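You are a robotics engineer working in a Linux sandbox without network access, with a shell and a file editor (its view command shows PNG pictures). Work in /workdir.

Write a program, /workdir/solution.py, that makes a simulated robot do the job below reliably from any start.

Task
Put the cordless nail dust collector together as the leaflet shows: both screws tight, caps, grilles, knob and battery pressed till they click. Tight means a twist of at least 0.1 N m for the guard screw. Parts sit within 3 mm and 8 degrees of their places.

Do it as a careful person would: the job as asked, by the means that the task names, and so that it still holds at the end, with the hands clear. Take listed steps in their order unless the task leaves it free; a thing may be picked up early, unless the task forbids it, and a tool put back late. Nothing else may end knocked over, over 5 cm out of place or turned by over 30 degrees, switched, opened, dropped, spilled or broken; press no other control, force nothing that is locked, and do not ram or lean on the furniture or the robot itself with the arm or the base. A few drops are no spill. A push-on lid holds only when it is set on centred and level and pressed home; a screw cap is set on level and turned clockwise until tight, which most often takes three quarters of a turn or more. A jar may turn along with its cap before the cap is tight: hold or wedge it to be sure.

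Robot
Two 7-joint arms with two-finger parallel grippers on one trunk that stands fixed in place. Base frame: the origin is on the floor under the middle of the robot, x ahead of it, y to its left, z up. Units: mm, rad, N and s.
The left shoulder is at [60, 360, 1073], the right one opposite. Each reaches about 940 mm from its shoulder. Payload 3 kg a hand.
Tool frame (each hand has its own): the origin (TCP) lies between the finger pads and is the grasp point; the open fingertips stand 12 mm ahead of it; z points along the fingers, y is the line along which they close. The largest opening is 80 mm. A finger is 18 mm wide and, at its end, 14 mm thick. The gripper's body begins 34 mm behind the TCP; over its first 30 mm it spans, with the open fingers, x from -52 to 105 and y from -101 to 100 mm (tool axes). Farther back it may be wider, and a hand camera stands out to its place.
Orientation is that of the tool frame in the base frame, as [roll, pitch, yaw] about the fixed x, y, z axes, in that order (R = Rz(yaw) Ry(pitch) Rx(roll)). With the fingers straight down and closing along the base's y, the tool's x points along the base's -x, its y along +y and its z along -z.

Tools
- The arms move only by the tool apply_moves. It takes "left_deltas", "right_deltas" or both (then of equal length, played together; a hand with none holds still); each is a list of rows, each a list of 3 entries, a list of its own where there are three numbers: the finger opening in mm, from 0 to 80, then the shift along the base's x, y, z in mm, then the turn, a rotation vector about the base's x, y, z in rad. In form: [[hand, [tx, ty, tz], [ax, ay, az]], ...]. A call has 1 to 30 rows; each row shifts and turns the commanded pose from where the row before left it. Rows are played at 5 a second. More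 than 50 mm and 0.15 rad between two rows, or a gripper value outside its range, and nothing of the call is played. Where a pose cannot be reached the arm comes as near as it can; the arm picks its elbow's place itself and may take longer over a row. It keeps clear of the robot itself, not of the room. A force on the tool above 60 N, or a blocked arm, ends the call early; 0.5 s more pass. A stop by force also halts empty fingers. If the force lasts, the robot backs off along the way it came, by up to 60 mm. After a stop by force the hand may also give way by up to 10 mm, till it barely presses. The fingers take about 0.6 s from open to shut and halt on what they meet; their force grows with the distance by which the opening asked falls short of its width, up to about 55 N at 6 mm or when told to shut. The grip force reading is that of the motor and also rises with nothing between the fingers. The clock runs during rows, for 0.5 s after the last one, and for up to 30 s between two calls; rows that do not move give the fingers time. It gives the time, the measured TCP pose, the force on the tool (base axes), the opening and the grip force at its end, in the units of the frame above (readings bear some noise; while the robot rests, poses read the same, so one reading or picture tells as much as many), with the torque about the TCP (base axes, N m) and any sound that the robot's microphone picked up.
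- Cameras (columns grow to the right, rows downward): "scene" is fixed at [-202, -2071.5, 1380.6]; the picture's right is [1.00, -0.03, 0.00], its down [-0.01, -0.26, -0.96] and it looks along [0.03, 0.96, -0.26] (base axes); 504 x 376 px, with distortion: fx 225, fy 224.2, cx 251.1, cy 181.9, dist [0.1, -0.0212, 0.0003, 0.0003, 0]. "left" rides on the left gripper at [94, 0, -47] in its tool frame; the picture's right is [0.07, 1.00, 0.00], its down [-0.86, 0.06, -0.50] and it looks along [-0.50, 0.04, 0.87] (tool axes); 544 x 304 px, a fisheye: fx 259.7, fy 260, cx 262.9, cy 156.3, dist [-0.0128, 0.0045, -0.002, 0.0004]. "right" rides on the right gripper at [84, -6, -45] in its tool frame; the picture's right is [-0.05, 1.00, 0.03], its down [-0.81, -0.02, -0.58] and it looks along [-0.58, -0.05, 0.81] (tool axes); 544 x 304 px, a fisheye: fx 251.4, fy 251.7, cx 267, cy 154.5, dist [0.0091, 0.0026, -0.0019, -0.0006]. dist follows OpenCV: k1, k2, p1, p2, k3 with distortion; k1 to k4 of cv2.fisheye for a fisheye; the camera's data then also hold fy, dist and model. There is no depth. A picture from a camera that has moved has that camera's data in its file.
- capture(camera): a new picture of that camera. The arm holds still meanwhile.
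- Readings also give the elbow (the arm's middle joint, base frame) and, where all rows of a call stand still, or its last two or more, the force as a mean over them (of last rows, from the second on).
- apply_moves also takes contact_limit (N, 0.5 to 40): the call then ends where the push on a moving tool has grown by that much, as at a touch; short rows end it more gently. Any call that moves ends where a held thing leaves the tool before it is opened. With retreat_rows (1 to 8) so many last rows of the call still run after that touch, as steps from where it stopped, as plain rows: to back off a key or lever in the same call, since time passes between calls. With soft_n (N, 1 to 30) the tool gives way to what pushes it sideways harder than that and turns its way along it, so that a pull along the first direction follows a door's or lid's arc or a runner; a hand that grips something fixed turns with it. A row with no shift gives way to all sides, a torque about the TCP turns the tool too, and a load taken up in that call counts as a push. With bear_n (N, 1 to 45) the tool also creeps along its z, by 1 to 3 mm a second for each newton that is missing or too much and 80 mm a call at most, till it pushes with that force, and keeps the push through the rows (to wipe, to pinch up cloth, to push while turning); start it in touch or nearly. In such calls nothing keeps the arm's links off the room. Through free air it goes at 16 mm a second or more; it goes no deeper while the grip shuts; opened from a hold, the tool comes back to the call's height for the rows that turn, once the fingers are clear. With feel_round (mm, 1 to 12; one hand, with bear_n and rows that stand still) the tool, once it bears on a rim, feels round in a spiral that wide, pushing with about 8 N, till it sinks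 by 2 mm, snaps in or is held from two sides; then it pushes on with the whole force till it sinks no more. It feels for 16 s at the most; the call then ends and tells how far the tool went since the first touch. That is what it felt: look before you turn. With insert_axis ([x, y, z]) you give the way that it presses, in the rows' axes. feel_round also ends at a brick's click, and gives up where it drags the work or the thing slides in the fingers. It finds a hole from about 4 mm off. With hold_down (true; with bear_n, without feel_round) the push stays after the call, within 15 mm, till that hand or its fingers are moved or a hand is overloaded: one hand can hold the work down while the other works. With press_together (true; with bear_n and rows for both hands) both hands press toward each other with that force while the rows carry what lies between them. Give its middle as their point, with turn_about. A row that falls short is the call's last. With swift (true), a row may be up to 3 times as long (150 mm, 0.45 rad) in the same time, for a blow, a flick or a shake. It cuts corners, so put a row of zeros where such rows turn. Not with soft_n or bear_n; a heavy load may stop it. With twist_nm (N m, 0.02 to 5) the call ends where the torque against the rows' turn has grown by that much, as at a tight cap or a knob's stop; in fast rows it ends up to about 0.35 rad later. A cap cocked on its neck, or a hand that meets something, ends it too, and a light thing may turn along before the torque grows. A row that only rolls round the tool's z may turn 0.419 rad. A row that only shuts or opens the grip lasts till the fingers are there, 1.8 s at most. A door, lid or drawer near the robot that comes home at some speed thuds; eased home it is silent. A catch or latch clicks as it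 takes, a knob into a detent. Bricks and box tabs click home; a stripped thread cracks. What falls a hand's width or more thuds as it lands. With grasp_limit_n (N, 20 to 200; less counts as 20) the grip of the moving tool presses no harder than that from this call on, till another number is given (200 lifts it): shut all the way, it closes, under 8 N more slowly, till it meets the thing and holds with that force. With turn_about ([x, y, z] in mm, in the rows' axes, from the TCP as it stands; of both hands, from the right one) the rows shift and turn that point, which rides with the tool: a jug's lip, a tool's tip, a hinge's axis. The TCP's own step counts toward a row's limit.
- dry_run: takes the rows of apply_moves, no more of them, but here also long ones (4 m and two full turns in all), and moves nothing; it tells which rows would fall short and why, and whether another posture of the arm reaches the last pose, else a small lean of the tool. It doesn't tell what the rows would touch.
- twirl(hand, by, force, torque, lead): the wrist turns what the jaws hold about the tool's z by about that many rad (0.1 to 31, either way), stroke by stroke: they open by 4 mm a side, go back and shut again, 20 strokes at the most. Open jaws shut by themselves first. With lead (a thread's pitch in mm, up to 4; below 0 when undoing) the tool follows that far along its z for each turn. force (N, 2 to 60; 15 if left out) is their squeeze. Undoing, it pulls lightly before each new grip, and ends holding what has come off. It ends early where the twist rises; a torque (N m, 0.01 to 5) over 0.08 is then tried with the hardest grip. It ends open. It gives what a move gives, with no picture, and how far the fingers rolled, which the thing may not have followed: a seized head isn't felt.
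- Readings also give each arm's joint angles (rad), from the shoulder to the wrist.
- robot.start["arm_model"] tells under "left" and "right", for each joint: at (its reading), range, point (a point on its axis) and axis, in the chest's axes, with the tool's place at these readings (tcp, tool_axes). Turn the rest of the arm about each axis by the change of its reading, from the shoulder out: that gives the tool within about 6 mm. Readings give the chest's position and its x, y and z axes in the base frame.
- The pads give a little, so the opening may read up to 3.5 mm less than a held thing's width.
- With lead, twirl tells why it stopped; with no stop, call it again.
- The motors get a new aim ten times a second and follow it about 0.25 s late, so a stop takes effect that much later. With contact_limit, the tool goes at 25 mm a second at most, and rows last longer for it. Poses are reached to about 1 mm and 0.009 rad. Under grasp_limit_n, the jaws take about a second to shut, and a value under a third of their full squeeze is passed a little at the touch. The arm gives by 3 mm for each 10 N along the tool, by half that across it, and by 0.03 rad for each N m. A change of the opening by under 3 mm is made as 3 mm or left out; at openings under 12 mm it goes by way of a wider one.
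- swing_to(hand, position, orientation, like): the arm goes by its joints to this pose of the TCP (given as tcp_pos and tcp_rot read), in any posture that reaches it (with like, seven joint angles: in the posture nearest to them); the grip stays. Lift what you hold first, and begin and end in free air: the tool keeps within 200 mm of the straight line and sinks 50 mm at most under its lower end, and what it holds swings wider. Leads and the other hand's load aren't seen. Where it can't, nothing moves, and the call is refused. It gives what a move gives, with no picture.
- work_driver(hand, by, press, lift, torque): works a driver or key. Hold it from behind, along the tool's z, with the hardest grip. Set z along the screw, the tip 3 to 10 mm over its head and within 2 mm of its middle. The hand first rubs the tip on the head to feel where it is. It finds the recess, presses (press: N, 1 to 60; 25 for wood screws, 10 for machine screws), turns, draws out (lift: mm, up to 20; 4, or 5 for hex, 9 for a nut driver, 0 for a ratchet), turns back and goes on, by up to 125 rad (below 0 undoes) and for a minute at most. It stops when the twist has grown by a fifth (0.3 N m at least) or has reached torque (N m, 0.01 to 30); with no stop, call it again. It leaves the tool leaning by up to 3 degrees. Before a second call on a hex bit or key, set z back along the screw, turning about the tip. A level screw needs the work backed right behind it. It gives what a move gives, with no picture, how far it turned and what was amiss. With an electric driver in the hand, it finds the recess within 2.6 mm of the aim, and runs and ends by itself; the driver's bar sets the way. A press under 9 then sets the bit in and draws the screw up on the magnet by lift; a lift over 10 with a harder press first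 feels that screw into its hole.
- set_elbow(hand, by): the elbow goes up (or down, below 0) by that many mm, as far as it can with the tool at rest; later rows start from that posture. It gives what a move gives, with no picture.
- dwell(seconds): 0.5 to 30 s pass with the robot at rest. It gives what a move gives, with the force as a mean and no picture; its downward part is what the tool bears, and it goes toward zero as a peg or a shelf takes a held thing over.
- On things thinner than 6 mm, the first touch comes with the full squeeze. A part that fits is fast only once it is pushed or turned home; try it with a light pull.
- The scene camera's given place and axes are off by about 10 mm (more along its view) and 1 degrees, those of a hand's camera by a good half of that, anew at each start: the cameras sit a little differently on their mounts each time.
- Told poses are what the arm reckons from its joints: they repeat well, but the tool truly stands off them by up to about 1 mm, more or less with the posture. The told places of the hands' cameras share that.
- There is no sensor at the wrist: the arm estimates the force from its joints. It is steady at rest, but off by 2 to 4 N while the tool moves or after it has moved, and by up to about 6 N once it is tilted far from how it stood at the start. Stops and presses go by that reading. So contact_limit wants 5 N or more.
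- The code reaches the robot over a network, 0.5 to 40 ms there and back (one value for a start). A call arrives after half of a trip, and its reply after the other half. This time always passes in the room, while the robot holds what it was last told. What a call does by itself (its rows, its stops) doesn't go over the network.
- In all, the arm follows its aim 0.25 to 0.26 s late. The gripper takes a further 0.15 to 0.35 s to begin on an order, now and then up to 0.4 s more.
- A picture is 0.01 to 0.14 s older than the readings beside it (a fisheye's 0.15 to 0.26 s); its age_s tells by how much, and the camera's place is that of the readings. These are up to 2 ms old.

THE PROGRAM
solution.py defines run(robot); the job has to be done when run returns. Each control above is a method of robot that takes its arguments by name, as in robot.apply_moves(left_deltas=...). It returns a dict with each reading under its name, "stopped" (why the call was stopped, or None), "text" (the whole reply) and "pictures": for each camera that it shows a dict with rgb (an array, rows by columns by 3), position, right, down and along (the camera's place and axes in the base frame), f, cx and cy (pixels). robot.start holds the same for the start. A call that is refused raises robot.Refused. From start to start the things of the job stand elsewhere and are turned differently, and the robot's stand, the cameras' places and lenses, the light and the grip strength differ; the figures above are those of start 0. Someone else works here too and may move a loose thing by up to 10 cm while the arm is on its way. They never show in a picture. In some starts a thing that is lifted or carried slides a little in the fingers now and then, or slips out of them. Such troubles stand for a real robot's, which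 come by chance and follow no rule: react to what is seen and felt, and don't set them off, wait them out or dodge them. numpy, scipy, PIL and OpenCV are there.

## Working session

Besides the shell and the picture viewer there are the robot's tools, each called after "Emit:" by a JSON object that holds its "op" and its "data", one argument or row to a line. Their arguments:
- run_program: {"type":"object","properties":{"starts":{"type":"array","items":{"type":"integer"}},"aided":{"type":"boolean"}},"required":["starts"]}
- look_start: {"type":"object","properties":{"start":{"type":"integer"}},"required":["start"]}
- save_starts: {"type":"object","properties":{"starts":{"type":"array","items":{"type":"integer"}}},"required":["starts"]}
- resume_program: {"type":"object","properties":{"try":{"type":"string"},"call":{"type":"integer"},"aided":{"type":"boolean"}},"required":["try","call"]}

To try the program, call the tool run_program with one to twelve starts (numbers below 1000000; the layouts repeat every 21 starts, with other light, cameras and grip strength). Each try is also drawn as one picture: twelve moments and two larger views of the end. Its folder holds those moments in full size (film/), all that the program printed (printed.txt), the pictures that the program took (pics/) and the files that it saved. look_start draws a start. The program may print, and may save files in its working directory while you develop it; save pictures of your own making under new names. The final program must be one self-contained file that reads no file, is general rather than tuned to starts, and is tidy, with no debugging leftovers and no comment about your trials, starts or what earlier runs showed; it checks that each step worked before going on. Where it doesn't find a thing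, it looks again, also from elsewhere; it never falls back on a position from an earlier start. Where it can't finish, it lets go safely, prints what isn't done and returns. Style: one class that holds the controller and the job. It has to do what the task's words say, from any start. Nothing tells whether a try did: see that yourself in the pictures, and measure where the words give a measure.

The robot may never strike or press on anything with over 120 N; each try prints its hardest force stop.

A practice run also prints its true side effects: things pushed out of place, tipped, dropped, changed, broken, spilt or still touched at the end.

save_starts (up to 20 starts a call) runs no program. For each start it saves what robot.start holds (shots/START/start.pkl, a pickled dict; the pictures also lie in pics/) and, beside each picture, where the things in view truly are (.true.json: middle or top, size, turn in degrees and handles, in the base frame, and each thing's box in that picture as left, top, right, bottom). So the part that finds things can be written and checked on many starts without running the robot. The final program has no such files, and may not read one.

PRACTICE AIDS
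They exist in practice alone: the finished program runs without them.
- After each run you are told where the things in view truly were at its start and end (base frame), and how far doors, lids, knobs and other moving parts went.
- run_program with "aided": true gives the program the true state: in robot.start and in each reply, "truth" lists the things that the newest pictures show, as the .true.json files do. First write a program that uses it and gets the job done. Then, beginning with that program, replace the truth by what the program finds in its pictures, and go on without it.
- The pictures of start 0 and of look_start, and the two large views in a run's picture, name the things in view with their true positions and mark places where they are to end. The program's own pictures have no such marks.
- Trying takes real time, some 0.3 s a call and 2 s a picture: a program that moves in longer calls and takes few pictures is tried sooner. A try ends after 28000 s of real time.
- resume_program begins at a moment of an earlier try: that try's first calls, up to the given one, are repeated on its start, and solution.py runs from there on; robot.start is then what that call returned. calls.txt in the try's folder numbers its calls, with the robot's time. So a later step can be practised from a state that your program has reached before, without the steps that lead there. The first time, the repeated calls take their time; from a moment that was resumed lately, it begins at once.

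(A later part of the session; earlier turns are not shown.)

```bash
cd /workdir && sed -n 1,430p src/e_job.py
```

```text
# ---------------------------------------------------------------- the controller and the job

PARTS = (FAN, CAP, GUARD, SCREW, FILTER, GRILLE, BATTERY, KNOB, REST)
FLAT_TOPPED = (FILTER, GRILLE, BATTERY, REST)
SEARCH_ORDER = (DRIVER, REST, FAN, BATTERY, FILTER, GUARD, GRILLE, CAP, KNOB, SCREW)
SURVEY = ((-96, 360, 155, 0, 14), (-96, 110, 135, 0, 15), (0, 53, 130, 90, 12), (81, 110, 130, 170, 19), (67, 360, 145, 165, 24))
SURE, LIKELY = .52, .4
ATTEMPTS = 6
THREAD, PITCH = 7, 1
FIRM, TIGHT = .46, .3


def middle_of(part):
    return carry(part.pose, part.kind.form.middle)


def ridge_of(part):
    """The line that a part has to be seen from both sides of, or zero."""
    if part.kind in (CAP, KNOB):
        return np.cross(Z, part.pose[:3, 2])
    return part.pose[:3, :3] @ (Y * (part.kind is REST) + Z * (part.kind is DRIVER))


class Setback(Exception):
    """A step did not go as planned."""


class Assembler:
    """Drives the two arms, keeps track of where everything is, and builds the dust collector."""

    def __init__(self, robot):
        self.robot, self.reading, self.sounds = robot, robot.start, []
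        self.hands = [Record(name=name, side=side, offset=np.zeros(3), correction=np.eye(4), opening=80., load=None,
                             shoulder=robot.start['chest position'] + np.array([60., 360 * side, 0]),
                             parking=shift(600, 520 * side, 1010) @ DOWN) for name, side in SIDE.items()]
        for hand in self.hands:
            hand.aim = self.tool(hand)
            hand.mount = inverse(hand.aim) @ told_pose(robot.start['pictures'][hand.name])
            hand.posture = self.read(hand, 'joint angles')
        self.shoulders = [hand.shoulder for hand in self.hands]
        self.housing = self.board = self.leaflet = None
        self.parts, self.doubts, self.places, self.map = [], {}, {}, Record(key=None)
        self.done = []  #D

    # ------------------------------------------------------------ moving

    def read(self, hand, name):
        return np.array(self.reading[f'{hand.name}_{name}'], float)

    def tool(self, hand):
        pose = shift(*self.read(hand, 'tcp_pos') + hand.offset)
        pose[:3, :3] = Rotation.from_euler('xyz', self.read(hand, 'tcp_rot')).as_matrix()
        return pose

    def rows(self, hand, poses):
        """The rows that lead through the poses. The robot takes them in tenths of a mm."""
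        rows = []
        for pose in poses:
            step, swing = (pose - hand.aim)[:3, 3].round(1), np.radians(rotation_of(pose @ inverse(hand.aim))).round(4)
            rows.append([float(hand.opening), step.tolist(), swing.tolist()])
            hand.aim = twist(np.r_[hand.aim[:3, 3] + step, np.degrees(swing)]) @ shift(*-hand.aim[:3, 3]) @ hand.aim
        return rows

    def play(self, *tracks, **options):
        """Plays the rows of one hand or of both. Tells whether they were played to the end."""
        for first in range(0, len(tracks[0][1]), 30):
            self.reading = self.robot.apply_moves(
                **{f'{hand.name}_deltas': rows[first:first + 30] for hand, rows in tracks}, **options)
            text, stopped = self.reading['text'], self.reading['stopped']
            self.sounds += re.findall('snap|click|pop|crack', ' '.join(re.findall('heard:.*', text)))
            if stopped or 'out of reach' in text or 'bear_n' in options:
                for hand, _ in tracks:
                    hand.aim = self.tool(hand)
                if 'left the tool' in text:
                    self.lose(tracks[0][0])
                return False
        return True

    def lose(self, hand):
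        """Notes about where the hand's load has fallen."""
        part, hand.load = hand.load, None
        if part:
            pose = self.tool(hand) @ part.held
            part.pose = shift(0, 0, 5 - headroom(self.terrain(part), 0, carry(pose, part.kind.form.middle))) @ pose
        raise Setback('it slipped out of the fingers')

    def move(self, hand, *goals, stride=48.):
        """Goes through free air by way of the goals and comes to rest. Tells whether the tool got there."""
        rows = [row for goal in (*goals, goals[-1]) for row in self.rows(hand, steps(hand.aim, goal, stride))]
        self.play((hand, rows))
        error = inverse(goals[-1]) @ self.tool(hand)
        hand.aim = hand.aim @ twist(.35 * untwist(inverse(hand.aim) @ self.tool(hand)))
        hand.unloaded = self.read(hand, 'ft_force')
        return length(error[:3, 3]) < 5 and length(rotation_of(error)) < 2.5

    def lower(self, hand, distance, stride=5., limit=8, up=Z):
        """Goes straight down until the tool meets something. Tells how much of the distance is left."""
        goal = shift(*-distance * up) @ hand.aim
        if not self.play((hand, self.rows(hand, steps(hand.aim, goal, stride))), contact_limit=limit):
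            hand.aim = shift(*up * (up @ (hand.aim - goal)[:3, 3])) @ goal
        return up @ (self.tool(hand) - goal)[:3, 3]

    def lift(self, hand, distance, up=Z):
        self.play((hand, self.rows(hand, steps(hand.aim, shift(*distance * up) @ hand.aim, 12))))

    def press(self, hand, force, deepest, ease=True):
        """Pushes down until the force is reached, something clicks or the tool is at the deepest height.

        The arm stretches outward under the load, so the push is aimed a little toward its shoulder.
        Tells the lowest height that the tool reached.
        """
        inward = unit((hand.shoulder - hand.aim[:3, 3]) * (1, 1, 0))
        begun, heard, push = hand.aim, len(self.sounds), np.zeros(3)
        while push[2] < force - 2 and len(self.sounds) == heard and self.tool(hand)[2, 3] > deepest and (begun - hand.aim)[2, 3] < 70:
            step = np.clip((force - push[2]) / 3, 1, 4) * (.19 * inward - Z) + np.clip(push * (.12, .12, 0), -1, 1)
            if not self.play((hand, self.rows(hand, [shift(*step) @ hand.aim]))):
                break
            push = self.read(hand, 'ft_force') - hand.unloaded
        reached = self.tool(hand)[2, 3]
        if ease:
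            self.play((hand, self.rows(hand, steps(hand.aim, shift(0, 0, reached - begun[2, 3]) @ begun, 10))))
        return reached

    def set_fingers(self, hand, opening, **options):
        hand.opening = min(opening, 80)
        self.play((hand, self.rows(hand, [hand.aim] * 2)), **options)

    def fly(self, hand, goal):
        points = np.vstack([BODY, finger_points(self.read(hand, 'width')), finger_points(hand.opening)])
        load, floor, stride = np.zeros((0, 3)), self.ceiling(), 48
        if hand.load:
            load, floor, stride = carry(hand.load.held, hand.load.kind.form.sparse), self.board[2, 3] + BOARD + 27, 25
        return self.move(hand, *flight(self.terrain(), hand.shoulder, hand.aim, goal, points, load, floor), stride=stride)

    def unwind(self, hand):
        """Brings the arm to its parking place in its first posture."""
        raised = shift(0, 0, max(self.ceiling() + 215 - hand.aim[2, 3], 0)) @ hand.aim
        for tool in (raised, shift(*raised[:3, 3]) @ DOWN, hand.parking):
            self.move(hand, *route(hand.shoulder, hand.aim, tool)[::4])
            with suppress(self.robot.Refused):
                self.reading = self.robot.swing_to(hand=hand.name, position=hand.parking[:3, 3].tolist(),
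                                                   orientation=[np.pi, 0, np.pi], like=hand.posture.tolist())
                hand.aim = self.tool(hand)
                return
        raise Setback('the arm is stuck')

    def park(self, hand):
        if length((hand.aim - hand.parking)[:3, 3]) > 10:
            if not self.fly(hand, hand.parking) or np.abs(self.read(hand, 'joint angles') - hand.posture).max() > 1.5:
                self.unwind(hand)

    def travel(self, hand, goal, alone=True):
        """Takes the hand over all things to the goal, with the other hand out of the way."""
        if alone:
            self.park(self.other(hand))
        if not self.fly(hand, goal):
            self.unwind(hand)
            if not self.fly(hand, goal):
                raise Setback('the arm does not get there')

    @staticmethod
    def feasible(plan):
        if not np.isfinite(plan.cost):
            raise Setback('no hand can get at it')
        return plan

    def other(self, hand):
        return self.hands[hand is self.hands[0]]

    # ------------------------------------------------------------ what stands where

    def assembly(self):
        """The shape of the housing with the parts that are on it."""
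        return joined([(SHAPES['housing'], np.zeros(3))] + [(p.kind.form, p.seat[:3, 3]) for p in self.parts if p.fitted])

    def loose(self, *without):
        away = [id(part) for part in (*without, *(hand.load for hand in self.hands))]
        return [part for part in self.parts if not part.fitted and id(part) not in away]

    def things(self, *without):
        fixed = [(self.assembly(), self.housing), (SHAPES['blocks'], self.board), (SHAPES['leaflet'], self.leaflet)]
        return [(form, pose) for form, pose in fixed if pose is not None] + [(p.kind.form, p.pose) for p in self.loose(*without)]

    def terrain(self, *without):
        things = self.things(*without) + [(SHAPES['board'], self.board)] if self.board is not None else []
        key = [(form.hull.sum(), pose.round(1).tolist()) for form, pose in things]
        if key != self.map.key:
            self.map = Record(key=key, terrain=make_terrain(things, self.board[2, 3] + TABLE if things else 0))
        return self.map.terrain

    def bare_board(self):
        return make_terrain([(SHAPES['board'], self.board)], self.board[2, 3] + TABLE)

    def drawn(self):
        """How far the board has been drawn toward the robot."""
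        return (inverse(self.board) @ self.places['board'])[0, 3]

    def ceiling(self):
        """A height that no loose part reaches."""
        return self.shoulders[0][2] - 150 if self.board is None else self.board[2, 3] + 8

    # ------------------------------------------------------------ looking

    def look(self, hand):
        picture = self.robot.capture(camera=hand.name)['pictures'][hand.name]
        return make_view(picture, hand, self.read(hand, 'width'))

    def look_from(self, hand, tool, alone=True):
        hand.opening = 80
        self.travel(hand, tool, alone)
        return self.look(hand)

    def overview(self):
        """Finds the housing roughly."""
        for hand, y in ((self.hands[1], -130), (self.hands[0], 60), (self.hands[1], -300), (self.hands[0], 250)):
            view = self.look_from(hand, shift(560, y, hand.shoulder[2] - 15) @ DOWN)
            fit = find_housing(view, hand.shoulder[2] - 300)
            note('overview', fit.share, fit.pose[:3, 3])  #D
            if fit.share > .4:
                self.housing = self.board = levelled(fit.pose)
                self.leaflet = find_leaflet([view], self.housing)
                return
        raise Setback('the housing is not to be seen')

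    def look_around(self, hand):
        """Pictures of the hand's half of the board from the front, the side and the back."""
        tools = [self.board @ shift(x, y * hand.side, z) @ turn(Z, -yaw * hand.side) @ turn(Y, pitch) @ DOWN
                 for x, y, z, yaw, pitch in SURVEY]
        return [self.look_from(hand, within_reach(self.terrain(), hand.shoulder, tool)) for tool in tools]

    def touch(self, point, hands, leeway=5):
        """Sets the shut fingertips of one of the hands down on the point. Tells that hand, and the height that it feels."""
        plan = pressing(self.terrain(), [h.shoulder for h in hands], point, [h.aim for h in hands])
        hand = hands[self.feasible(plan).arm]
        hand.opening = 0
        self.travel(hand, shift(0, 0, leeway + 15) @ plan.choice)
        if self.lower(hand, leeway + 12) < 2:
            self.lower(hand, 9, stride=1.2, limit=6)
        return hand, point[2] + (self.tool(hand) - plan.choice)[2, 3]

    def survey(self):
        """Measures the housing with each hand, sets both to the same frame, and finds all other things."""
        self.overview()
        views = []
        for hand in self.hands[::-1]:
            own = [self.look_from(hand, self.board @ shift(-170, 150 * hand.side, 250) @ DOWN)] + self.look_around(hand)
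            self.housing = calibrate(own, self.housing)[0]
            note('calibrated', hand.name, housing=self.housing)  #D
            level = self.touch(carry(self.housing, (-62, 90 * hand.side, 0)), [hand])[1]
            felt = abs(level - self.housing[2, 3]) < 4
            self.housing, hand.correction = calibrate(own, self.housing, level if felt else None)
            note('felt', hand.name, housing=self.housing)  #D
            if views:
                hand.offset = (self.board - self.housing)[:3, 3]
                hand.aim = shift(*hand.offset) @ hand.aim
            self.housing = self.board = shift(*hand.offset) @ self.housing
            views += [altered(view, camera=shift(*hand.offset) @ view.camera) for view in own]
        self.leaflet = find_leaflet(views, self.housing)
        note('leaflet', (inverse(self.housing) @ self.leaflet)[:3, 3])  #D
        self.places['board'] = self.board
        self.take_stock(views)

    def find_housing_again(self, views, height=.4):
        """Follows the housing, which stands loose on the board. Tells its pose as these views show it."""
        for span, enough in ((5, .5), (36, .36), (105, .45)):
            fit = follow(views, self.assembly(), self.housing, (span, span, 0), spread(min(span / 3, 30), 1), (3, 3, height, .05, .05, 1))
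            note('housing', span, fit.share, untwist(inverse(self.housing) @ fit.pose), housing=fit.pose)  #D
            if fit.share > enough:
                self.housing = shift(0, 0, (self.board - fit.pose)[2, 3]) @ levelled(fit.pose)
                return levelled(fit.pose)
        raise Setback('the housing is not where it was')

    def look_again(self):
        """Looks over the whole board and finds everything anew."""
        views = [view for hand in sorted(self.hands, key=lambda hand: hand.aim[2, 3]) for view in self.look_around(hand)]
        self.find_housing_again(views[1:4] + views[6:9])
        poses = sweep(views, SHAPES['blocks'], [self.board @ turn(Z, a) for a in spread(2, .5)], lattice(spread(20, 1), spread(8, 1), [0]), 2)
        self.board = levelled(best_fit(views, SHAPES['board'], poses, (3, 3, .001, .001, .001, 1), screens=self.things()[:1]).pose)
        note('board', board=self.board)  #D
        self.take_stock(views)

    def inspect(self, kind, spot, part=None):
        """The best fit of a part of the kind at the spot, seen from near, with the views that were taken."""
        ridge = ridge_of(part) if part else np.zeros(3)
        plan = self.feasible(viewpoints(self.terrain(), self.shoulders, spot, kind.form.radius, self.ceiling(), ridge))
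        views, things = [self.look_from(self.hands[plan.arm], tool) for tool in plan.choice], self.things(part)
        fit = examine(kind, views, self.board, things, self.bare_board(), spot, 9 if kind.small else 20)
        if fit.share < SURE + .08:
            taken = [p.fitted for p in self.parts if p.kind is kind]
            seats = [self.housing @ seat for number, seat in enumerate(kind.seats, 1) if number not in taken]
            fit = max(altered(fit, evidence=1.15 * fit.evidence),
                      examine(kind, views, self.board, things, self.terrain(part), spot, 20),
                      *[fit_in_seat(kind, views, seat, things) for seat in seats if length((seat[:3, 3] - spot)[:2]) < 20],
                      key=lambda fit: fit.evidence)
        if kind is BATTERY:
            fit.pose = label_up(views, fit.pose, things)
        note('inspect', fit.share, **{kind.name: fit.pose})  #D
        return altered(fit, views=views)

    def spots_below(self, kind, views, count):
        area = (PLAN[..., 0] > min(self.drawn() - 211, -172)) & (carry(inverse(self.leaflet) @ self.board, PLAN)[..., 2] > 0)
        return likely_spots(kind, views, self.board, self.things(), area, count)

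    def spots_on_housing(self, kind, views, count):
        others = self.things()[1:] + [(kind.form, self.housing @ p.seat) for p in self.parts if p.kind is kind and p.fitted]
        area = (np.abs(PLAN[..., :2]) < (100, 140)).all(-1)
        return likely_spots(kind, views, self.housing @ shift(0, 0, -BOARD), others, area, count)

    def glance(self, kind, views, former):
        """The pose of a new part of the kind, if the views show one plainly. former: where such parts were before."""
        spots, terrain = [] if kind.form.shiny else former + self.spots_below(kind, views, 6 if kind.small else 2), self.bare_board()
        fits = [examine(kind, views, self.board, self.things(), terrain, spot, 9 if kind.small else 20) for spot in spots]
        fits = sorted(fits, key=lambda fit: -fit.evidence)
        note('find', kind, *[f.share for f in fits], *[versus(kind.name, f.pose, sum((v.truth for v in views), [])) for f in fits[:1]])  #D
        return fits[0].pose if fits and fits[0].share > SURE else None

    def search(self, kind, views, former):
        """The pose of a new part of the kind, if a close look at the likely spots finds one."""
        best, tried = Record(pose=None, share=LIKELY), []
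        while best.share < SURE and len(tried) < (9 if kind.small else 4):
            lists = [former] + [spots(kind, views, len(tried) + 3) for spots in (self.spots_below, self.spots_on_housing)]
            ranking = [(rank + handicap + min([length(spot - old) / 50 for old in former] + [4]), spot)
                       for spots, handicap in zip(lists, (0, 0, 2 if former else 7)) for rank, spot in enumerate(spots)
                       if all(length(spot - old) > 12 for old in tried)]
            if not ranking:
                break
            tried.append(min(ranking, key=lambda entry: entry[0])[1])
            with suppress(Setback):
                fit = self.inspect(kind, tried[-1])
                best, views = max(best, fit, key=lambda fit: fit.share), views + fit.views
        return best.pose

    def missing(self):
        return [kind for kind in SEARCH_ORDER if sum(part.kind is kind for part in self.parts) < max(len(kind.seats), 1)]

    def take_stock(self, views):
        """Finds all loose parts: first those in plain sight, then those that take a search."""
        former, self.parts = self.loose(), [part for part in self.parts if part.fitted]
        for finder in (self.glance, self.search):
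            for kind in SEARCH_ORDER:
                while any(kind is other for other in self.missing()):
                    pose = finder(kind, views, [middle_of(old) for old in former if old.kind is kind and all(
                        length(middle_of(old) - middle_of(part)) > 10 for part in self.loose() if part.kind is kind)])
                    if pose is None:
                        break
                    self.parts.append(Record(kind=kind, pose=settled(kind, pose, self.board), fitted=None, missed=False, tight=False))

    def count_parts(self):
        for kind in self.missing():
            raise Setback(f'a {kind.name} is nowhere to be seen')

    def available(self, kind):
        parts = [part for part in self.loose() if part.kind is kind]
        if not parts:
            raise Setback(f'a {kind.name} is nowhere to be seen')
        return parts

    def locate(self, part):
        """Measures where the part lies; a second time if it turns out to lie another way."""
        for _ in range(2):
            fit, ridge = self.inspect(part.kind, middle_of(part), part), ridge_of(part)
            if fit.share < LIKELY:
                raise Setback('it is no longer there')
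            part.pose = settled(part.kind, fit.pose, self.board)
            if abs(ridge_of(part) @ ridge) > length(ridge_of(part)) - .4:
                break

    def see_load(self, hand, views):
        """Measures how the part sits between the fingers."""
        part, form = hand.load, hand.load.kind.form
        views = [altered(v, camera=inverse(v.tool) @ v.camera, screens=[(v.screens[0][0], np.eye(4))]) for v in views]
        fit = refine(views, form, part.held, (2, .5, .5, 1, 3, 1))
        if fit.extent > 20 and fit.share < .6:
            poses = sweep(views, form, [turn(Y, a) @ part.held for a in spread(24, 4)], lattice(spread(10, .6), [0], spread(10, .6)), 3)
            slid = best_fit(views, form, poses, (2, .5, 2, 1, 3, 1))
            note('  slid?', fit.share, slid.share, untwist(slid.pose @ inverse(part.held)))  #D
            fit = slid if slid.share > max(fit.share + .15, LIKELY) and slid.evidence > fit.evidence else fit
        note('held', fit.share, int(fit.extent), carry(fit.pose, form.middle) - carry(part.held, form.middle), rotation_of(fit.pose @ inverse(part.held)), **{part.kind.name: self.tool(hand) @ fit.pose})  #D
        if fit.share > .25:
            part.held = fit.pose

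    # ------------------------------------------------------------ picking and placing

    def pick(self, part, hop):
        """Takes the part as the hop says. Tells the hand."""
        hand, grip, pose = self.hands[hop.arm], hop.grip, hop.start
        tool, form = pose @ grip.tool, part.kind.form
        self.doubts[part.kind.name][hop.arm, hop.way] += 5
        up = way_out(tool)
        hand.opening = min(grip.width + SPARE + angle_between(pose[:3, 2], part.pose[:3, 2]) / 3, 80)
        self.travel(hand, shift(*32 * up) @ tool)
        there = refine([self.look(hand)], form, part.pose, (2, 2, .5, .5, .5, 2), screens=nearby(self.things(part), pose[:3, 3], 150))
        note('pick', part, hand, tool, there.share, int(there.extent), (there.pose - part.pose)[:3, 3], **{part.kind.name: pose})  #D
        if there.extent > 25 and there.share < .2:
            raise Setback('it is no longer there')
        if self.lower(hand, 32, up=up) > 3.5:
            self.lift(hand, 25, up)
            raise Setback('the fingers met something')
        self.set_fingers(hand, 0, grasp_limit_n=200)
        if abs(self.read(hand, 'width') + 1 - grip.width) > (4 if grip.seats else 6):
            self.let_go(hand)
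            raise Setback('the grip missed')
        part.held = twist(untwist(inverse(self.tool(hand)) @ tool) * (1, 0, 1, 0, 1, 0)) @ inverse(grip.tool)
        hand.load, part.pose = part, pose
        self.doubts[part.kind.name][hop.arm, hop.way] -= 4
        self.lift(hand, 24)
        return hand

    def let_go(self, hand, nudge=None):
        hand.load = None
        self.set_fingers(hand, max(self.read(hand, 'width') + SPARE, 16))
        if nudge is not None:
            self.move(hand, shift(*nudge) @ hand.aim, stride=4)
        self.lift(hand, 24, way_out(hand.aim))

    def set_down(self, hand, landing, pose):
        """Lowers the load to its landing and lets it go, so that it comes to rest at the pose.

        The wrist rest takes a nudge to tip over.
        """
        self.travel(hand, shift(0, 0, 28) @ landing @ inverse(hand.load.held))
        if self.lower(hand, 24) > 3 or self.lower(hand, 4.5, stride=1.5, limit=6) > 7:
            self.lift(hand, 20)
            raise Setback('the spot is taken')
        hand.load.pose = pose
        self.let_go(hand, 46 * np.cross(np.cross(landing[:3, 2], pose[:3, 2]), Z) if hand.load.kind is REST else None)

    def put_down(self, hand, wanted):
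```

```bash
cd /workdir && sed -n 430,820p src/e_job.py; cat src/f_run.py
```

```text
    def put_down(self, hand, wanted):
        """Sets the load down at the wanted pose if the hand can, or else on a free spot."""
        kind, terrain = hand.load.kind, self.terrain()
        options = [(landing @ spin, s) for s in [stop(wanted)] + relays(kind, terrain, self.board)
                   for landing in s.landings for spin in (kind.spins if s.pose is wanted else HALF_TURNS)]
        landings = np.array([landing for landing, _ in options])
        costs = appraise(terrain, [hand.shoulder], landings @ inverse(hand.load.held), np.full(len(options), self.read(hand, 'width')),
                         carry_each(landings, kind.form.hull)[..., 2].min(1) - 3)
        landing, place = self.feasible(cheapest(costs + [2 * s.cost for _, s in options], options)).choice
        self.set_down(hand, landing, place.pose)

    def plan(self, part, goal, aside=False, avoid=None, without=None):
        """The next hop of the part on its way to the goal."""
        kind, terrain = part.kind, self.terrain(part, without)
        doubts = self.doubts.setdefault(kind.name, np.zeros((2, len(GRIPS[kind.name]))))
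        hop = next_hop(kind, terrain, self.shoulders, part.pose, goal, [], doubts, aside)
        if hop.cost > RELAY_COST + 3:
            stops = [s for s in relays(kind, terrain, self.board)
                     if avoid is None or length(carry(s.pose, kind.form.hull) - avoid).min() > 70]
            hop = next_hop(kind, terrain, self.shoulders, part.pose, goal, stops, doubts, aside)
        note('plan', part, hop.cost, self.hands[hop.arm], hop.way, 'direct' if hop.stop is goal else carry(inverse(self.board), hop.end[:3, 3]).round(), hop.start @ hop.grip.tool, hop.end @ hop.grip.tool)  #D
        return hop

    def goal(self, kind, seat):
        """Where the fingers take a part. They cannot follow a grille down beside the guard's tab."""
        return stop(self.housing @ seat @ shift(0, 0, 3 * (kind is GRILLE)), seat=True)

    def set_aside(self, part, avoid, *waiting):
        """Moves a part to a free spot of the board, away from the point to avoid. The waiting parts stay put."""
        self.locate(part)
        goal = self.goal(part.kind, part.kind.seats[0])
        hop = self.clear_for(lambda other: self.plan(part, goal, True, avoid, other), middle_of(part), part, *waiting)
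        self.set_down(self.pick(part, hop), hop.end, hop.stop.pose)

    def drag(self, part):
        """Drags the part a little toward more room with the shut fingertips. Tells whether that was possible."""
        plan = dragging(part.kind, self.terrain(part), self.shoulders, part.pose, self.board)
        note('drag', part, plan.cost, plan.choice)  #D
        if np.isfinite(plan.cost):
            top, stroke = carry(part.pose, part.kind.form.balance), plan.choice * (18 if part.kind in FLAT_TOPPED else 9)
            hand = self.touch(top - headroom(self.terrain(), 4, top) * Z - stroke / 3, self.hands)[0]
            self.press(hand, 8, self.tool(hand)[2, 3] - 3, ease=False)
            self.play((hand, self.rows(hand, steps(hand.aim, shift(*stroke) @ hand.aim, 3))), contact_limit=15)
            self.lift(hand, 30)
            part.pose = shift(*stroke / 2) @ part.pose
            self.locate(part)
        return np.isfinite(plan.cost)

    def ungraspable(self, part, *without):
        return np.isinf(self.pick_costs(part, self.terrain(part, *without), self.shoulders)).all()

    def loosen(self, part):
        """Finds the part anew, and gives it room if fixed things or the screwdriver keep the hands from it."""
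        self.locate(part)
        movable = [other for other in self.parts if other.kind is not DRIVER]
        for _ in range(10):
            if not self.ungraspable(part, *movable):
                break
            if self.draw_board():
                raise Setback('it lay out of reach')
            if not self.drag(part):
                break

    def clear_for(self, planner, point, *waiting):
        """The planner's plan; a part near the point that rules it out is first set aside."""
        def distance(other):
            return length(carry(other.pose, other.kind.form.hull) - point).min()

        plan = planner(None)
        if not np.isfinite(plan.cost) and len(waiting) < 3:
            others = sorted((other for other in self.loose(*waiting) if other.kind is not DRIVER), key=distance)[:3]
            culprits = [other for other in others if np.isfinite(planner(other).cost)]
            for other in (culprits or [other for other in others if distance(other) < 60])[:1]:
                self.set_aside(other, point, *waiting)
                plan = planner(None)
        return self.feasible(plan)

    def fetch(self, part, goal):
        """Takes the part with a grip that leads to the goal, regripping as needed. Tells the hand and the landing."""
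        for _ in range(5):
            self.loosen(part)
            hop = self.clear_for(lambda other: self.plan(part, goal, without=other), carry(part.pose, part.kind.form.balance), part)
            hand = self.pick(part, hop)
            if hop.stop is goal:
                return hand, hop.end
            self.set_down(hand, hop.end, hop.stop.pose)
        raise Setback('it does not come to lie the right way')

    # ------------------------------------------------------------ putting parts in

    def insert(self, hand, seat):
        """Sets the load into its seat, which is given in the housing's frame, and lets it go."""
        part, kind = hand.load, hand.load.kind
        entry = kind.entry + (kind.seats[0] - seat)[2, 3]
        self.sounds.clear()

        def tool_at(height):
            return housing @ shift(0, 0, height) @ seat @ inverse(part.held)

        def outside():
            return (self.tool(hand) - tool_at(entry - 2.5))[2, 3] > 0

        for _ in range(3):
            housing, views = self.housing, []
            self.travel(hand, tool_at(entry + 30))
            for height in (6, 3):
                views.append(self.look(hand))
                self.see_load(hand, views)
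                housing = self.find_housing_again([altered(v, screens=[*v.screens, (kind.form, v.tool @ part.held)]) for v in views])
                if not np.isfinite(crowding(self.terrain(), tool_at(4)[None], self.read(hand, 'width')[None] - 4)):
                    raise Setback('it has slid in the fingers')
                self.move(hand, tool_at(entry + height), stride=12)
            self.lower(hand, entry + 4, stride=2, limit=7)
            note('lowered', (self.tool(hand) - tool_at(0))[:3, 3], 'of', entry)  #D
            if (outside() or kind not in (FAN, GUARD, SCREW)) and not self.sounds:
                self.press(hand, 10 if kind is SCREW else 24 if kind is FILTER else 16, tool_at(-1)[2, 3])
                note('pushed', (self.tool(hand) - tool_at(0))[:3, 3])  #D
            if outside():
                self.play((hand, self.rows(hand, [hand.aim] * 3)), bear_n=12, feel_round=3, insert_axis=[0, 0, -1])
                note('felt round', (self.tool(hand) - tool_at(0))[:3, 3])  #D
            if not outside():
                part.pose = housing @ seat
                return self.let_go(hand)
            self.lift(hand, 12)
        raise Setback('it does not go in')

    def sits_in(self, part, seat):
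        """Whether the part lies in the seat, or on its way into it."""
        kind, pose = part.kind, inverse(self.housing @ seat) @ part.pose
        return (length(pose[:2, 3]) < 3 and pose[2, 3] < kind.entry + 1.5 and angle_between(pose[:3, 2], Z) < 12
                and (kind.turned or abs(pose[1, 0]) < .1))

    def check_seat(self, part, hand, seat):
        """Looks whether the part that the hand has just let go is in the seat."""
        view, form = self.look(hand), part.kind.form
        part.pose = self.find_housing_again([altered(view, screens=[*view.screens, (form, self.housing @ seat)])]) @ seat
        fit = fit_in_seat(part.kind, [view], part.pose, self.things()[:1])
        note('seated', fit.share, int(fit.extent), untwist(inverse(part.pose) @ fit.pose), **{part.kind.name: part.pose})  #D
        part.pose = fit.pose
        if fit.extent > 20 and (fit.share < .25 or not self.sits_in(part, seat)):
            raise Setback('it is not in its seat')

    @staticmethod
    def miss(part):
        """A part that is not felt in its seat counts as loose again if that happens twice."""
        part.fitted, part.missed = None if part.missed else part.fitted, not part.missed
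        raise Setback('it is not in its seat')

    def unclicked(self, kind):
        return kind.clicks and self.sounds[-1:] not in (['snap'], ['click'])

    def press_home(self, part):
        """Presses the part down from above, and feels and listens whether it is home."""
        kind, top = part.kind, carry(self.housing @ part.seat, part.kind.height * Z)
        hand, level = self.touch(top, self.hands, kind.entry)
        proud = level - top[2]
        home = self.tool(hand)[2, 3] - proud
        if self.unclicked(kind) or kind in (FILTER, REST):
            proud = self.press(hand, 54 if kind.clicks else 30, home - 5) - home
        if proud > 1:
            proud = self.press(hand, 30 if kind is CAP else 48, home + .3) - home
        note('pressed', proud, self.sounds)  #D
        self.move(hand, shift(0, 0, 30) @ hand.aim)
        if not -4.5 < proud < max(kind.entry - 2, 2):
            self.miss(part)
        if proud > 2:
            raise Setback('it stands proud')
        if self.unclicked(kind):
            raise Setback('it has not clicked')

    def mount(self, kind, number):
        """Fetches a part of the kind and makes it fast in the seat of that number."""
        seat = kind.seats[number - 1]
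        part = next((part for part in self.parts if part.kind is kind
                     and (part.fitted == number or not part.fitted and self.sits_in(part, seat))), None)
        if part is None:
            parts, goal = self.available(kind), self.goal(kind, seat)
            part = min(parts, key=lambda part: len(parts) > 1 and min(self.plan(part, goal).cost, 40)
                       - middle_of(part) @ (0, np.sign(seat[1, 3]) / 200, .3))
            hand, landing = self.fetch(part, goal)
            self.insert(hand, levelled(inverse(self.housing) @ landing))
            self.check_seat(part, hand, seat)
        if not part.fitted:
            part.fitted, part.seat = number, seat
        if kind is SCREW:
            self.run_down(part)
        elif kind is not FAN:
            self.press_home(part)

    # ------------------------------------------------------------ the screws

    def roll(self, hand, angle, sink):
        """Rolls the wrist clockwise while it sinks, opens the fingers, and rolls back above the guard's collars."""
        start, end, shares = hand.aim, shift(0, 0, -sink) @ hand.aim, np.linspace(0, 1, int(angle / 23.6) + 2)
        self.play((hand, self.rows(hand, [shift(0, 0, -sink * share) @ start @ turn(Z, angle * share) for share in shares[1:]])))
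        self.set_fingers(hand, 17)
        self.play((hand, self.rows(hand, [shift(0, 0, 7) @ end @ turn(Z, angle * share) for share in (1, *shares[::-1], 0)])))
        self.lower(hand, 7)

    def run_down(self, screw):
        """Turns the screw down with the fingers until its head lies on the guard.

        The fingers open only where they stand alongside the guard's collars.
        """
        for tolerance, squeeze in ((.45, 20), (.45, 30), (1, 40), (1, 40)):
            point = carry(self.housing, (*screw.seat[:2, 3], SCREW.height - THREAD))
            hand = min(self.hands, key=lambda hand: length(point - hand.shoulder))
            proud = self.touch(point, [hand], 10)[1] - point[2] if screw.seat[2, 3] else THREAD - 1
            note('proud', proud)  #D
            if proud < -2.5 or proud > THREAD + 2:
                self.miss(screw)
            if proud < tolerance:
                return
            yaws = [yaw for yaw in easy_yaw(hand.shoulder, point) + spread(141, 3) if abs(turn(Z, yaw)[:, 1] @ self.housing[:, 1]) < .67]
            hand.opening, screw.seat = 19, shift(*screw.seat[:2, 3], -THREAD)
            self.travel(hand, shift(*point + (proud + 9.3 + 16) * Z) @ turn(Z, yaws[-1]) @ DOWN)
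            if self.lower(hand, 16, stride=3, limit=6) > 2:
                self.lift(hand, 20)
                raise Setback('the fingers met something')
            gain = PITCH * np.ptp(yaws) / 360
            for _ in np.arange(proud, -1 if proud > 2 else -.3, -gain):
                self.set_fingers(hand, 0, grasp_limit_n=squeeze)
                if abs(self.read(hand, 'width') - 10) > 2.5:
                    break
                self.roll(hand, np.ptp(yaws), gain * (self.tool(hand)[2, 3] > point[2] + 9.9))
            self.let_go(hand)
        raise Setback('it does not turn down')

    def head_of(self, screw):
        return self.housing @ screw.seat @ shift(0, 0, SCREW.height)

    def aim_driver(self, hand, screw, bearing):
        """Brings the screwdriver's tip over the screw while the other hand watches. Tells the tool's poses for a stroke."""
        driver, watcher = hand.load, self.other(hand)
        head = self.head_of(screw)
        stroke = inverse(self.housing) @ self.feasible(driver_stroke(self.terrain(), hand.shoulder, head, driver.held, bearing)).choice
        self.travel(hand, self.housing @ shift(0, 0, 22) @ stroke[0] @ inverse(driver.held))
        first, second = self.feasible(onlooking(self.terrain(), watcher.shoulder, head[:3, 3], hand.aim)).choice
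        views = [self.look_from(watcher, first, alone=False)]
        self.move(watcher, second)
        views.append(self.look(watcher))
        self.park(watcher)
        tool = self.tool(hand)
        poses = [tool @ turn(X, a) @ turn(Y, b) @ driver.held for a in spread(6, 1.2) for b in spread(14, 1.2)]
        poses = sweep(views, DRIVER.form, poses, lattice(spread(5, .6), spread(5, .6), spread(9, 1.5)), 6)
        fit = best_fit(views, DRIVER.form, poses, (5, 5, 3, 3, 3, .1), reaches=(2, 1.5))
        note('tip', fit.share, (fit.pose - tool @ driver.held)[:3, 3], rotation_of(fit.pose @ inverse(tool @ driver.held)), driver=fit.pose)  #D
        if fit.share < LIKELY:
            raise Setback('the screwdriver has slid in the fingers')
        driver.held = inverse(tool) @ fit.pose
        return self.find_housing_again(views, height=3) @ stroke @ inverse(driver.held)

    def torque_at(self, hand, tool):
        """Takes the tool to the pose. Tells the torque about the vertical, in N m; each reading is rather noisy."""
        self.play((hand, self.rows(hand, steps(hand.aim, tool))))
        return self.read(hand, 'moment')[2]

    def drive(self, hand, stroke):
        """Sets the screwdriver into the screw, makes the stroke and turns back. Tells whether the screw came tight."""
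        self.move(hand, shift(0, 0, 14) @ stroke[0])
        self.lower(hand, 22, stride=2, limit=6)
        self.press(hand, 12, stroke[0][2, 3] - 8, ease=False)
        pressed, passed = shift(*(hand.aim - stroke[0])[:3, 3]), [stroke[0]]
        torques = [self.torque_at(hand, hand.aim) for _ in range(4)]
        for tool in (tool for ends in itertools.pairwise(stroke) for tool in steps(*ends)):
            torques.append(self.torque_at(hand, pressed @ tool))
            passed.append(tool)
            if np.mean(torques[-3:]) - np.convolve(torques[-18:], [.25] * 4, 'valid').min() > FIRM or self.reading['stopped']:
                break
        self.torque_at(hand, pressed @ steps(passed[-1], passed[-2], swing=3)[0])
        self.lift(hand, 14)
        free = [self.torque_at(hand, shift(0, 0, 4) @ hand.aim) for _ in range(4)]
        note('twists', ' '.join('%.2f' % t for t in torques), self.read(hand, 'joint angles'), 'free %.2f' % np.mean(free), 'net %.2f' % (np.mean(torques[-3:]) - np.mean(free)))  #D
        self.move(hand, *shift(0, 0, 24) @ passed[::-1])
        return np.mean(torques[-3:]) - np.mean(free) > TIGHT

    def tighten(self):
        """Tightens both screws with the screwdriver, which the hand holds crosswise."""
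        driver, slack = self.available(DRIVER)[0], [part for part in self.parts if part.kind is SCREW and not part.tight]
        if 'driver' not in self.places:
            self.locate(driver)
            self.places['driver'] = inverse(self.board) @ driver.pose
        if slack:
            hand = self.fetch(driver, stop(self.head_of(slack[0]), seat=True))[0]
            for screw in slack:
                for bearing in (55, 55, 35, 55, 15, 55):
                    screw.tight = screw.tight or self.drive(hand, self.aim_driver(hand, screw, bearing))
                if not screw.tight:
                    raise Setback('a screw does not come tight')
            self.put_down(hand, self.board @ self.places['driver'])

    def lay_back_driver(self):
        """Makes sure that the screwdriver lies where it lay."""
        driver, place = self.available(DRIVER)[0], self.board @ self.places['driver']
        for _ in range(3):
            self.locate(driver)
            if length(middle_of(driver) - carry(place, DRIVER.form.middle)) < 22 and angle_between(driver.pose[:3, 2], place[:3, 2]) < 16:
                return
            self.set_down(*self.fetch(driver, stop(place)), place)
        raise Setback('the screwdriver does not stay in its place')

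    # ------------------------------------------------------------ bringing the work within reach

    def rides(self, part):
        """Whether the part lies on the board rather than on the table."""
        return inside(SHAPES['board'], self.board, [[*middle_of(part)[:2], self.board[2, 3] + BOARD - 5]])[0]

    def follow_board(self, motion):
        for part in filter(self.rides, self.loose()):
            part.pose = motion @ part.pose
        self.board = motion @ self.board
        return motion

    def shove(self, direction, distance):
        """Pushes with both hands, stopping short of a hard push. Tells how far they got."""
        starts, aimed, gone, push = [hand.aim for hand in self.hands], 0, 0, 0
        while gone < distance - 1 and push < 52 and aimed < distance + 30:
            aimed += min((56 - push) / 3, distance + 1 - gone)
            self.play(*[(hand, self.rows(hand, steps(hand.aim, shift(*aimed * direction) @ start, 4)))
                        for hand, start in zip(self.hands, starts)])
            gone = np.mean([(self.tool(hand) - start)[:3, 3] @ direction for hand, start in zip(self.hands, starts)])
            push = max(length(self.read(hand, 'ft_force') - hand.unloaded) for hand in self.hands)
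        return gone

    def slide_board(self, distance):
        """Pushes the board away from the robot, or toward it, by its two blocks."""
        blocks, way = SHAPES['blocks'].solids[::-1], np.sign(distance)
        tools = [self.clear_for(lambda other: pushing(self.terrain(other), hand.shoulder, self.board, block, way),
                                carry(self.board, block.hull.mean(0))).choice for hand, block in zip(self.hands, blocks)]
        for hand, tool in zip(self.hands, tools):
            hand.opening = 0
            self.travel(hand, shift(0, 0, 40) @ tool, alone=hand is self.hands[0])
            if self.lower(hand, 40) > 3:
                raise Setback('the fingers met something')
        gone = way * max(self.shove(way * self.board[:3, 0], abs(distance) + 7) - 7, 0)
        self.housing = self.follow_board(shift(*self.board[:3, 0] * gone)) @ self.housing
        for step in (-4 * way * self.board[:3, 0], 50 * Z):
            self.play(*[(hand, self.rows(hand, steps(hand.aim, shift(*step) @ self.tool(hand), 15))) for hand in self.hands])
        reckoned = self.housing
        self.find_housing_again([self.look_from(self.hands[1], self.housing @ shift(-100, y, 160) @ DOWN) for y in (-70, 20)])
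        self.follow_board(self.housing @ inverse(reckoned))
        note('slid', gone)  #D
        if abs(gone - distance) > 12:
            raise Setback('the board does not slide')

    def push_board_back(self):
        if abs(self.drawn()) > 12:
            self.slide_board(self.drawn())

    def pick_costs(self, part, terrain, shoulders):
        return (picks(part.kind, terrain, shoulders, part.pose)[0] + [grip.cost for grip in GRIPS[part.kind.name]]).min(1)

    def before_board(self, distance):
        """The parts that the board would push along the table if it were drawn nearer by the distance."""
        hulls = [(part, carry(inverse(self.board) @ part.pose, part.kind.form.hull)) for part in self.loose()]
        return [part for part, hull in hulls if distance and part.kind is not DRIVER and
                ((hull[:, 0] < -168) & (hull[:, 0] > -185 - distance) & (hull[:, 2] < BOARD - 5)).any()]

    def draw_board(self):
        """Draws the board nearer if parts or seats lie at the end of the arms' reach. Tells how far."""
        distances = np.array([d for d in (0, 18, 30, 50, 70, 90, 110, 128) if d + self.drawn() < 130 or not d])
        shoulders = [shoulder + (d - 6) * self.board[:3, 0] for d in distances for shoulder in self.shoulders]
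        costs = np.interp(distances, (0, 90, 130), (0, 3, 9)) + 6 * (distances > 0) + [4 * len(self.before_board(d)) for d in distances]
        for part in filter(self.rides, self.loose()):
            if length((middle_of(part) - self.shoulders)[:, :2]).min() > 730:
                costs += np.minimum(self.pick_costs(part, self.terrain(part), shoulders), 40).reshape(-1, 2).min(1)
        for seat in SCREW.seats + KNOB.seats + BATTERY.seats:
            tool = self.housing @ shift(*seat[:2, 3], 30) @ DOWN
            efforts = np.reshape([strain(self.terrain(), shoulder, tool[None]) for shoulder in shoulders], (-1, 2)).min(1)
            costs += np.minimum(efforts, 5 if seat[0, 3] > 50 else 40)
        distance = distances[costs.argmin()]
        note('draw', distance, costs, *self.before_board(distance))  #D
        if distance:
            for part in self.before_board(distance):
                self.set_aside(part, carry(self.board, (-90, 310, BOARD)))
            self.slide_board(-distance)
        return distance

    def free_hemmed_parts(self):
        """Moves parts away from the housing that the parts put in before them would keep the hand from."""
        for part in self.loose():
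            if part.kind in PARTS[3:] and (np.abs(carry(inverse(self.housing), middle_of(part))[:2]) < (200, 230)).all():
                earlier = [(kind.form, self.housing @ seat) for kind in PARTS[:PARTS.index(part.kind)] for seat in kind.seats]
                fixed = self.things(*self.parts) + [(SHAPES['board'], self.board)]
                now, later = (self.pick_costs(part, make_terrain(things, self.board[2, 3] + TABLE), self.shoulders).min()
                              for things in (fixed, fixed + earlier))
                note('hemmed?', part, now, later)  #D
                if later > now + 6:
                    self.set_aside(part, middle_of(part))

    # ------------------------------------------------------------ the job

    def empty_hands(self):
        """Puts whatever a hand holds back where it was taken, or else on a free spot."""
        for hand in self.hands:
            with suppress(Setback, self.robot.Refused):
                if hand.load and self.read(hand, 'width') < 4:
                    self.lose(hand)
                if hand.load:
                    self.put_down(hand, hand.load.pose)
            with suppress(Setback):
                if hand.load:
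                    self.lower(hand, 300)
                    self.let_go(hand)

    def persist(self, step, *arguments):
        """Does a step; after a setback, takes a new look at everything and tries again."""
        for attempt in range(ATTEMPTS):
            try:
                if attempt and self.places:
                    self.look_again()
                return step(*arguments)
            except (Setback, self.robot.Refused) as setback:
                note('SETBACK', setback)  #D
                reason = setback
                self.empty_hands()
        raise Setback(reason)

    def work_through(self, tasks):
        for number, (name, *step) in enumerate(tasks):
            if name in self.done: continue  #D
            checkpoint(self, name)  #D
            try:
                self.doubts.clear()
                self.persist(*step)
            except Setback as setback:
                return print(f'Stopped because {setback}. Not done:', ', '.join(task[0] for task in tasks[number:]))
            self.done.append(name)  #D

    def work(self):
        tasks = [('find the housing', self.survey), ('find the parts', self.count_parts),
                 ('draw the board nearer', self.draw_board), ('make room', self.free_hemmed_parts)]
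        for kind in PARTS:
            tasks += [(f'fit {kind.name} {number + 1}', self.mount, kind, number + 1) for number in range(len(kind.seats))]
            if kind is SCREW:
                tasks += [('tighten the screws', self.tighten), ('lay the screwdriver back', self.lay_back_driver)]
        self.work_through(tasks)
        if self.places:
            self.work_through([('push the board back', self.push_board_back)])
        self.work_through([(f'take the {hand.name} hand away', self.park, hand) for hand in self.hands])


def run(robot):
    Assembler(robot).work()
```

```bash
cd /workdir && cat dev/lg.sh; W=170 dev/lg.sh 048_start28 790 830 all | cut -c1-170; grep -n "slid " runs/048_start28/log.txt | cut -c1-200
```

```text
#!/bin/bash
# lg.sh run from to [all]
awk -v a=$2 -v b=$3 -v all=$4 '{n=$1; sub("#","",n); n+=0; if(n>=a && n<=b && (all=="all" || /^#/ || /heard|left the|reach|stopped|TOUCH/)) print}' /workdir/runs/$1/log.txt | cut -c1-${W:-170}
  790 r n2 t1433/2568 [ 680.7 -314.7  757.6] F [ 0. -0.  0.] M-0.02 w33.9/50 grasp=200 
  791 r n3 t1434/2570 [ 680.5 -314.3  781. ] F [-0.  0. -1.] M-0.13 w33.9/51 
  792 r n21 t1440/2577 [583.9 -79.5 829.2] F [-1.  2. -2.] M0.07 w33.9/51 
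#793 held 0.86 37 [ 0.2 -0.1 -0.2] [-0.   0.   0.1] rest@[584. -80. 818.] err[ 0.1  0.3 -0.6] t0/0
#793 housing 5 0.78 [-0.   0.4 -0.3  0.  -0.1 -0.1] housing@[650. -80. 756.] err[-0.3  0.3  0.3] t0/0
  794 r n4 t1441/2581 [582.9 -78.7 805.2] F [-1.  1.  0.] M-0.04 w33.9/51 
#795 held 0.89 75 [-0.   0.  -0.1] [-0. -0. -0.] rest@[583. -79. 794.] err[0.  0.2 0.5] t0/0
#795 housing 5 0.67 [-0.4 -0.  -0.4  0.1 -0.  -0.1] housing@[649. -80. 756.] err[-0.7  0.3  0.2] t0/0
  796 r n2 t1443/2585 [583.5 -78.8 801.8] F [ 0. -0. -0.] M-0.09 w33.9/51 
  797 r n7 t1445/2589 [583.6 -78.7 790.4] F [-2. -0.  4.] M0.04 w33.9/51 conta=7 
#797 lowered [0.5 0.1 0.5] of 9.00
  798 r n1 t1446/2592 [583.6 -78.6 790.4] F [-1. -1. 10.] M-0.11 w33.9/51 
  799 r n1 t1447/2595 [583.7 -78.5 790.4] F [-2.  0. 15.] M-0.17 w33.9/51 
  800 r n1 t1447/2597 [583.3 -78.7 790.4] F [-0.  0. -1.] M0.00 w33.9/51 
#800 pushed [0.2 0.1 0.5]
  801 r n2 t1449/2600 [583.3 -78.7 790.4] F [-0.  0.  0.] M-0.03 w41.9/0 
  802 r n2 t1450/2600 [583.2 -79.1 814.7] F [-1. -0. -2.] M-0.25 w41.9/0 
#803 housing 5 0.76 [ 0.6  0.   0.1  0.  -0.   0.1] housing@[650. -80. 757.] err[-0.2  0.3  0.7] t0/0
#803 seated 0.89 47 [-0.4  0.1  0.3  0.  -0.   0.1] rest@[584. -79. 780.] err[ 0.8 -0.1  0.7] t0/0
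  804 r n6 t1452/2604 [583.9 -78.7 832.2] F [-1.  1. -2.] M-0.06 w0.0/39 
  805 r n5 t1453/2605 [584.3 -79.1 811.6] F [-2.  2.  0.] M-0.06 w0.0/40 conta=8 
  806 r n8 t1455/2610 [584.6 -79.  808.1] F [-1.  1.  1.] M0.23 w0.0/38 conta=6 TOUCH7
  807 r n1 t1456/2613 [584.5 -79.  808. ] F [-1.  1.  8.] M0.18 w0.0/39 
  808 r n1 t1457/2616 [584.5 -79.  808. ] F [-2. -0. 16.] M0.23 w0.0/39 
  809 r n1 t1458/2619 [584.5 -79.  808. ] F [-4. -0. 25.] M0.18 w0.0/39 
  810 r n1 t1458/2621 [584.5 -79.  808. ] F [-2. -0. 27.] M0.21 w0.0/39 
  811 r n2 t1459/2625 [584.2 -79.  808. ] F [-0.  0.  0.] M0.19 w0.0/39 
#811 pressed -0.06 []
  812 r n2 t1460/2626 [584.2 -79.3 837.9] F [ 0.  1. -2.] M-0.04 w0.0/39 
#812 ===== push the board back
  813 r n17 t1464/2630 [ 600.  -520.2 1010.1] F [ 0.  0. -2.] M-0.03 w0.0/39 
  814 l n15 t1468/2633 [510.4 158.6 785.6] F [ 2. -1.  0.] M0.13 w0.0/39 
  815 l n9 t1471/2635 [511.2 159.6 745. ] F [ 2. -2. -1.] M0.01 w0.0/39 conta=8 
  816 r n12 t1474/2637 [ 573.3 -326.3  785.5] F [-0. -0. -1.] M-0.07 w0.0/39 
  817 r n9 t1476/2639 [ 573.  -326.2  745.2] F [ 0. -0.  0.] M0.17 w0.0/40 conta=8 
  818 l n5 t1478/2643 [519.2 158.7 745.5] F [-25.   1.   7.] M-0.11 w0.0/39 
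  819 l n3 t1479/2648 [519.4 158.7 745.6] F [-48.   1.  13.] M-0.03 w0.0/39 
  820 l n1 t1479/2651 [519.5 158.7 745.6] F [-50.   2.  14.] M-0.03 w0.0/39 
  821 l n2 t1480/2653 [515.9 158.9 745.4] F [ 2. -2. -2.] M-0.08 w0.0/40 
  822 l n4 t1482/2654 [516.1 159.  795.8] F [ 2. -0. -2.] M-0.18 w0.0/39 
  823 l n15 t1485/2658 [ 600.6  520.3 1010.3] F [ 2. -0. -1.] M-0.13 w0.0/39 
  824 r n10 t1489/2660 [ 551.5 -148.8  932. ] F [ 0.  1. -1.] M0.07 w79.7/0 
  826 r n7 t1490/2663 [551.9 -58.7 931.8] F [-0.  0. -0.] M-0.07 w79.7/0 
#827 housing 5 0.80 [-1.9 -0.6 -0.6 -0.  -0.   0. ] housing@[650. -80. 756.] err[ 0.1 -0.3 -0. ] t0/0
#827 slid 2.20
#827 SETBACK the board does not slide
  828 r n14 t1495/2667 [ 551.7 -439.7  927.4] F [-0.  1. -0.] M-0.13 w79.7/0 
  830 r n10 t1497/2670 [ 553.5 -189.7  907.1] F [-0. -1. -1.] M-0.11 w79.7/0 
92:#83 slid -74.98
950:#827 slid 2.20
978:#861 slid 2.03
1006:#895 slid 2.24
```

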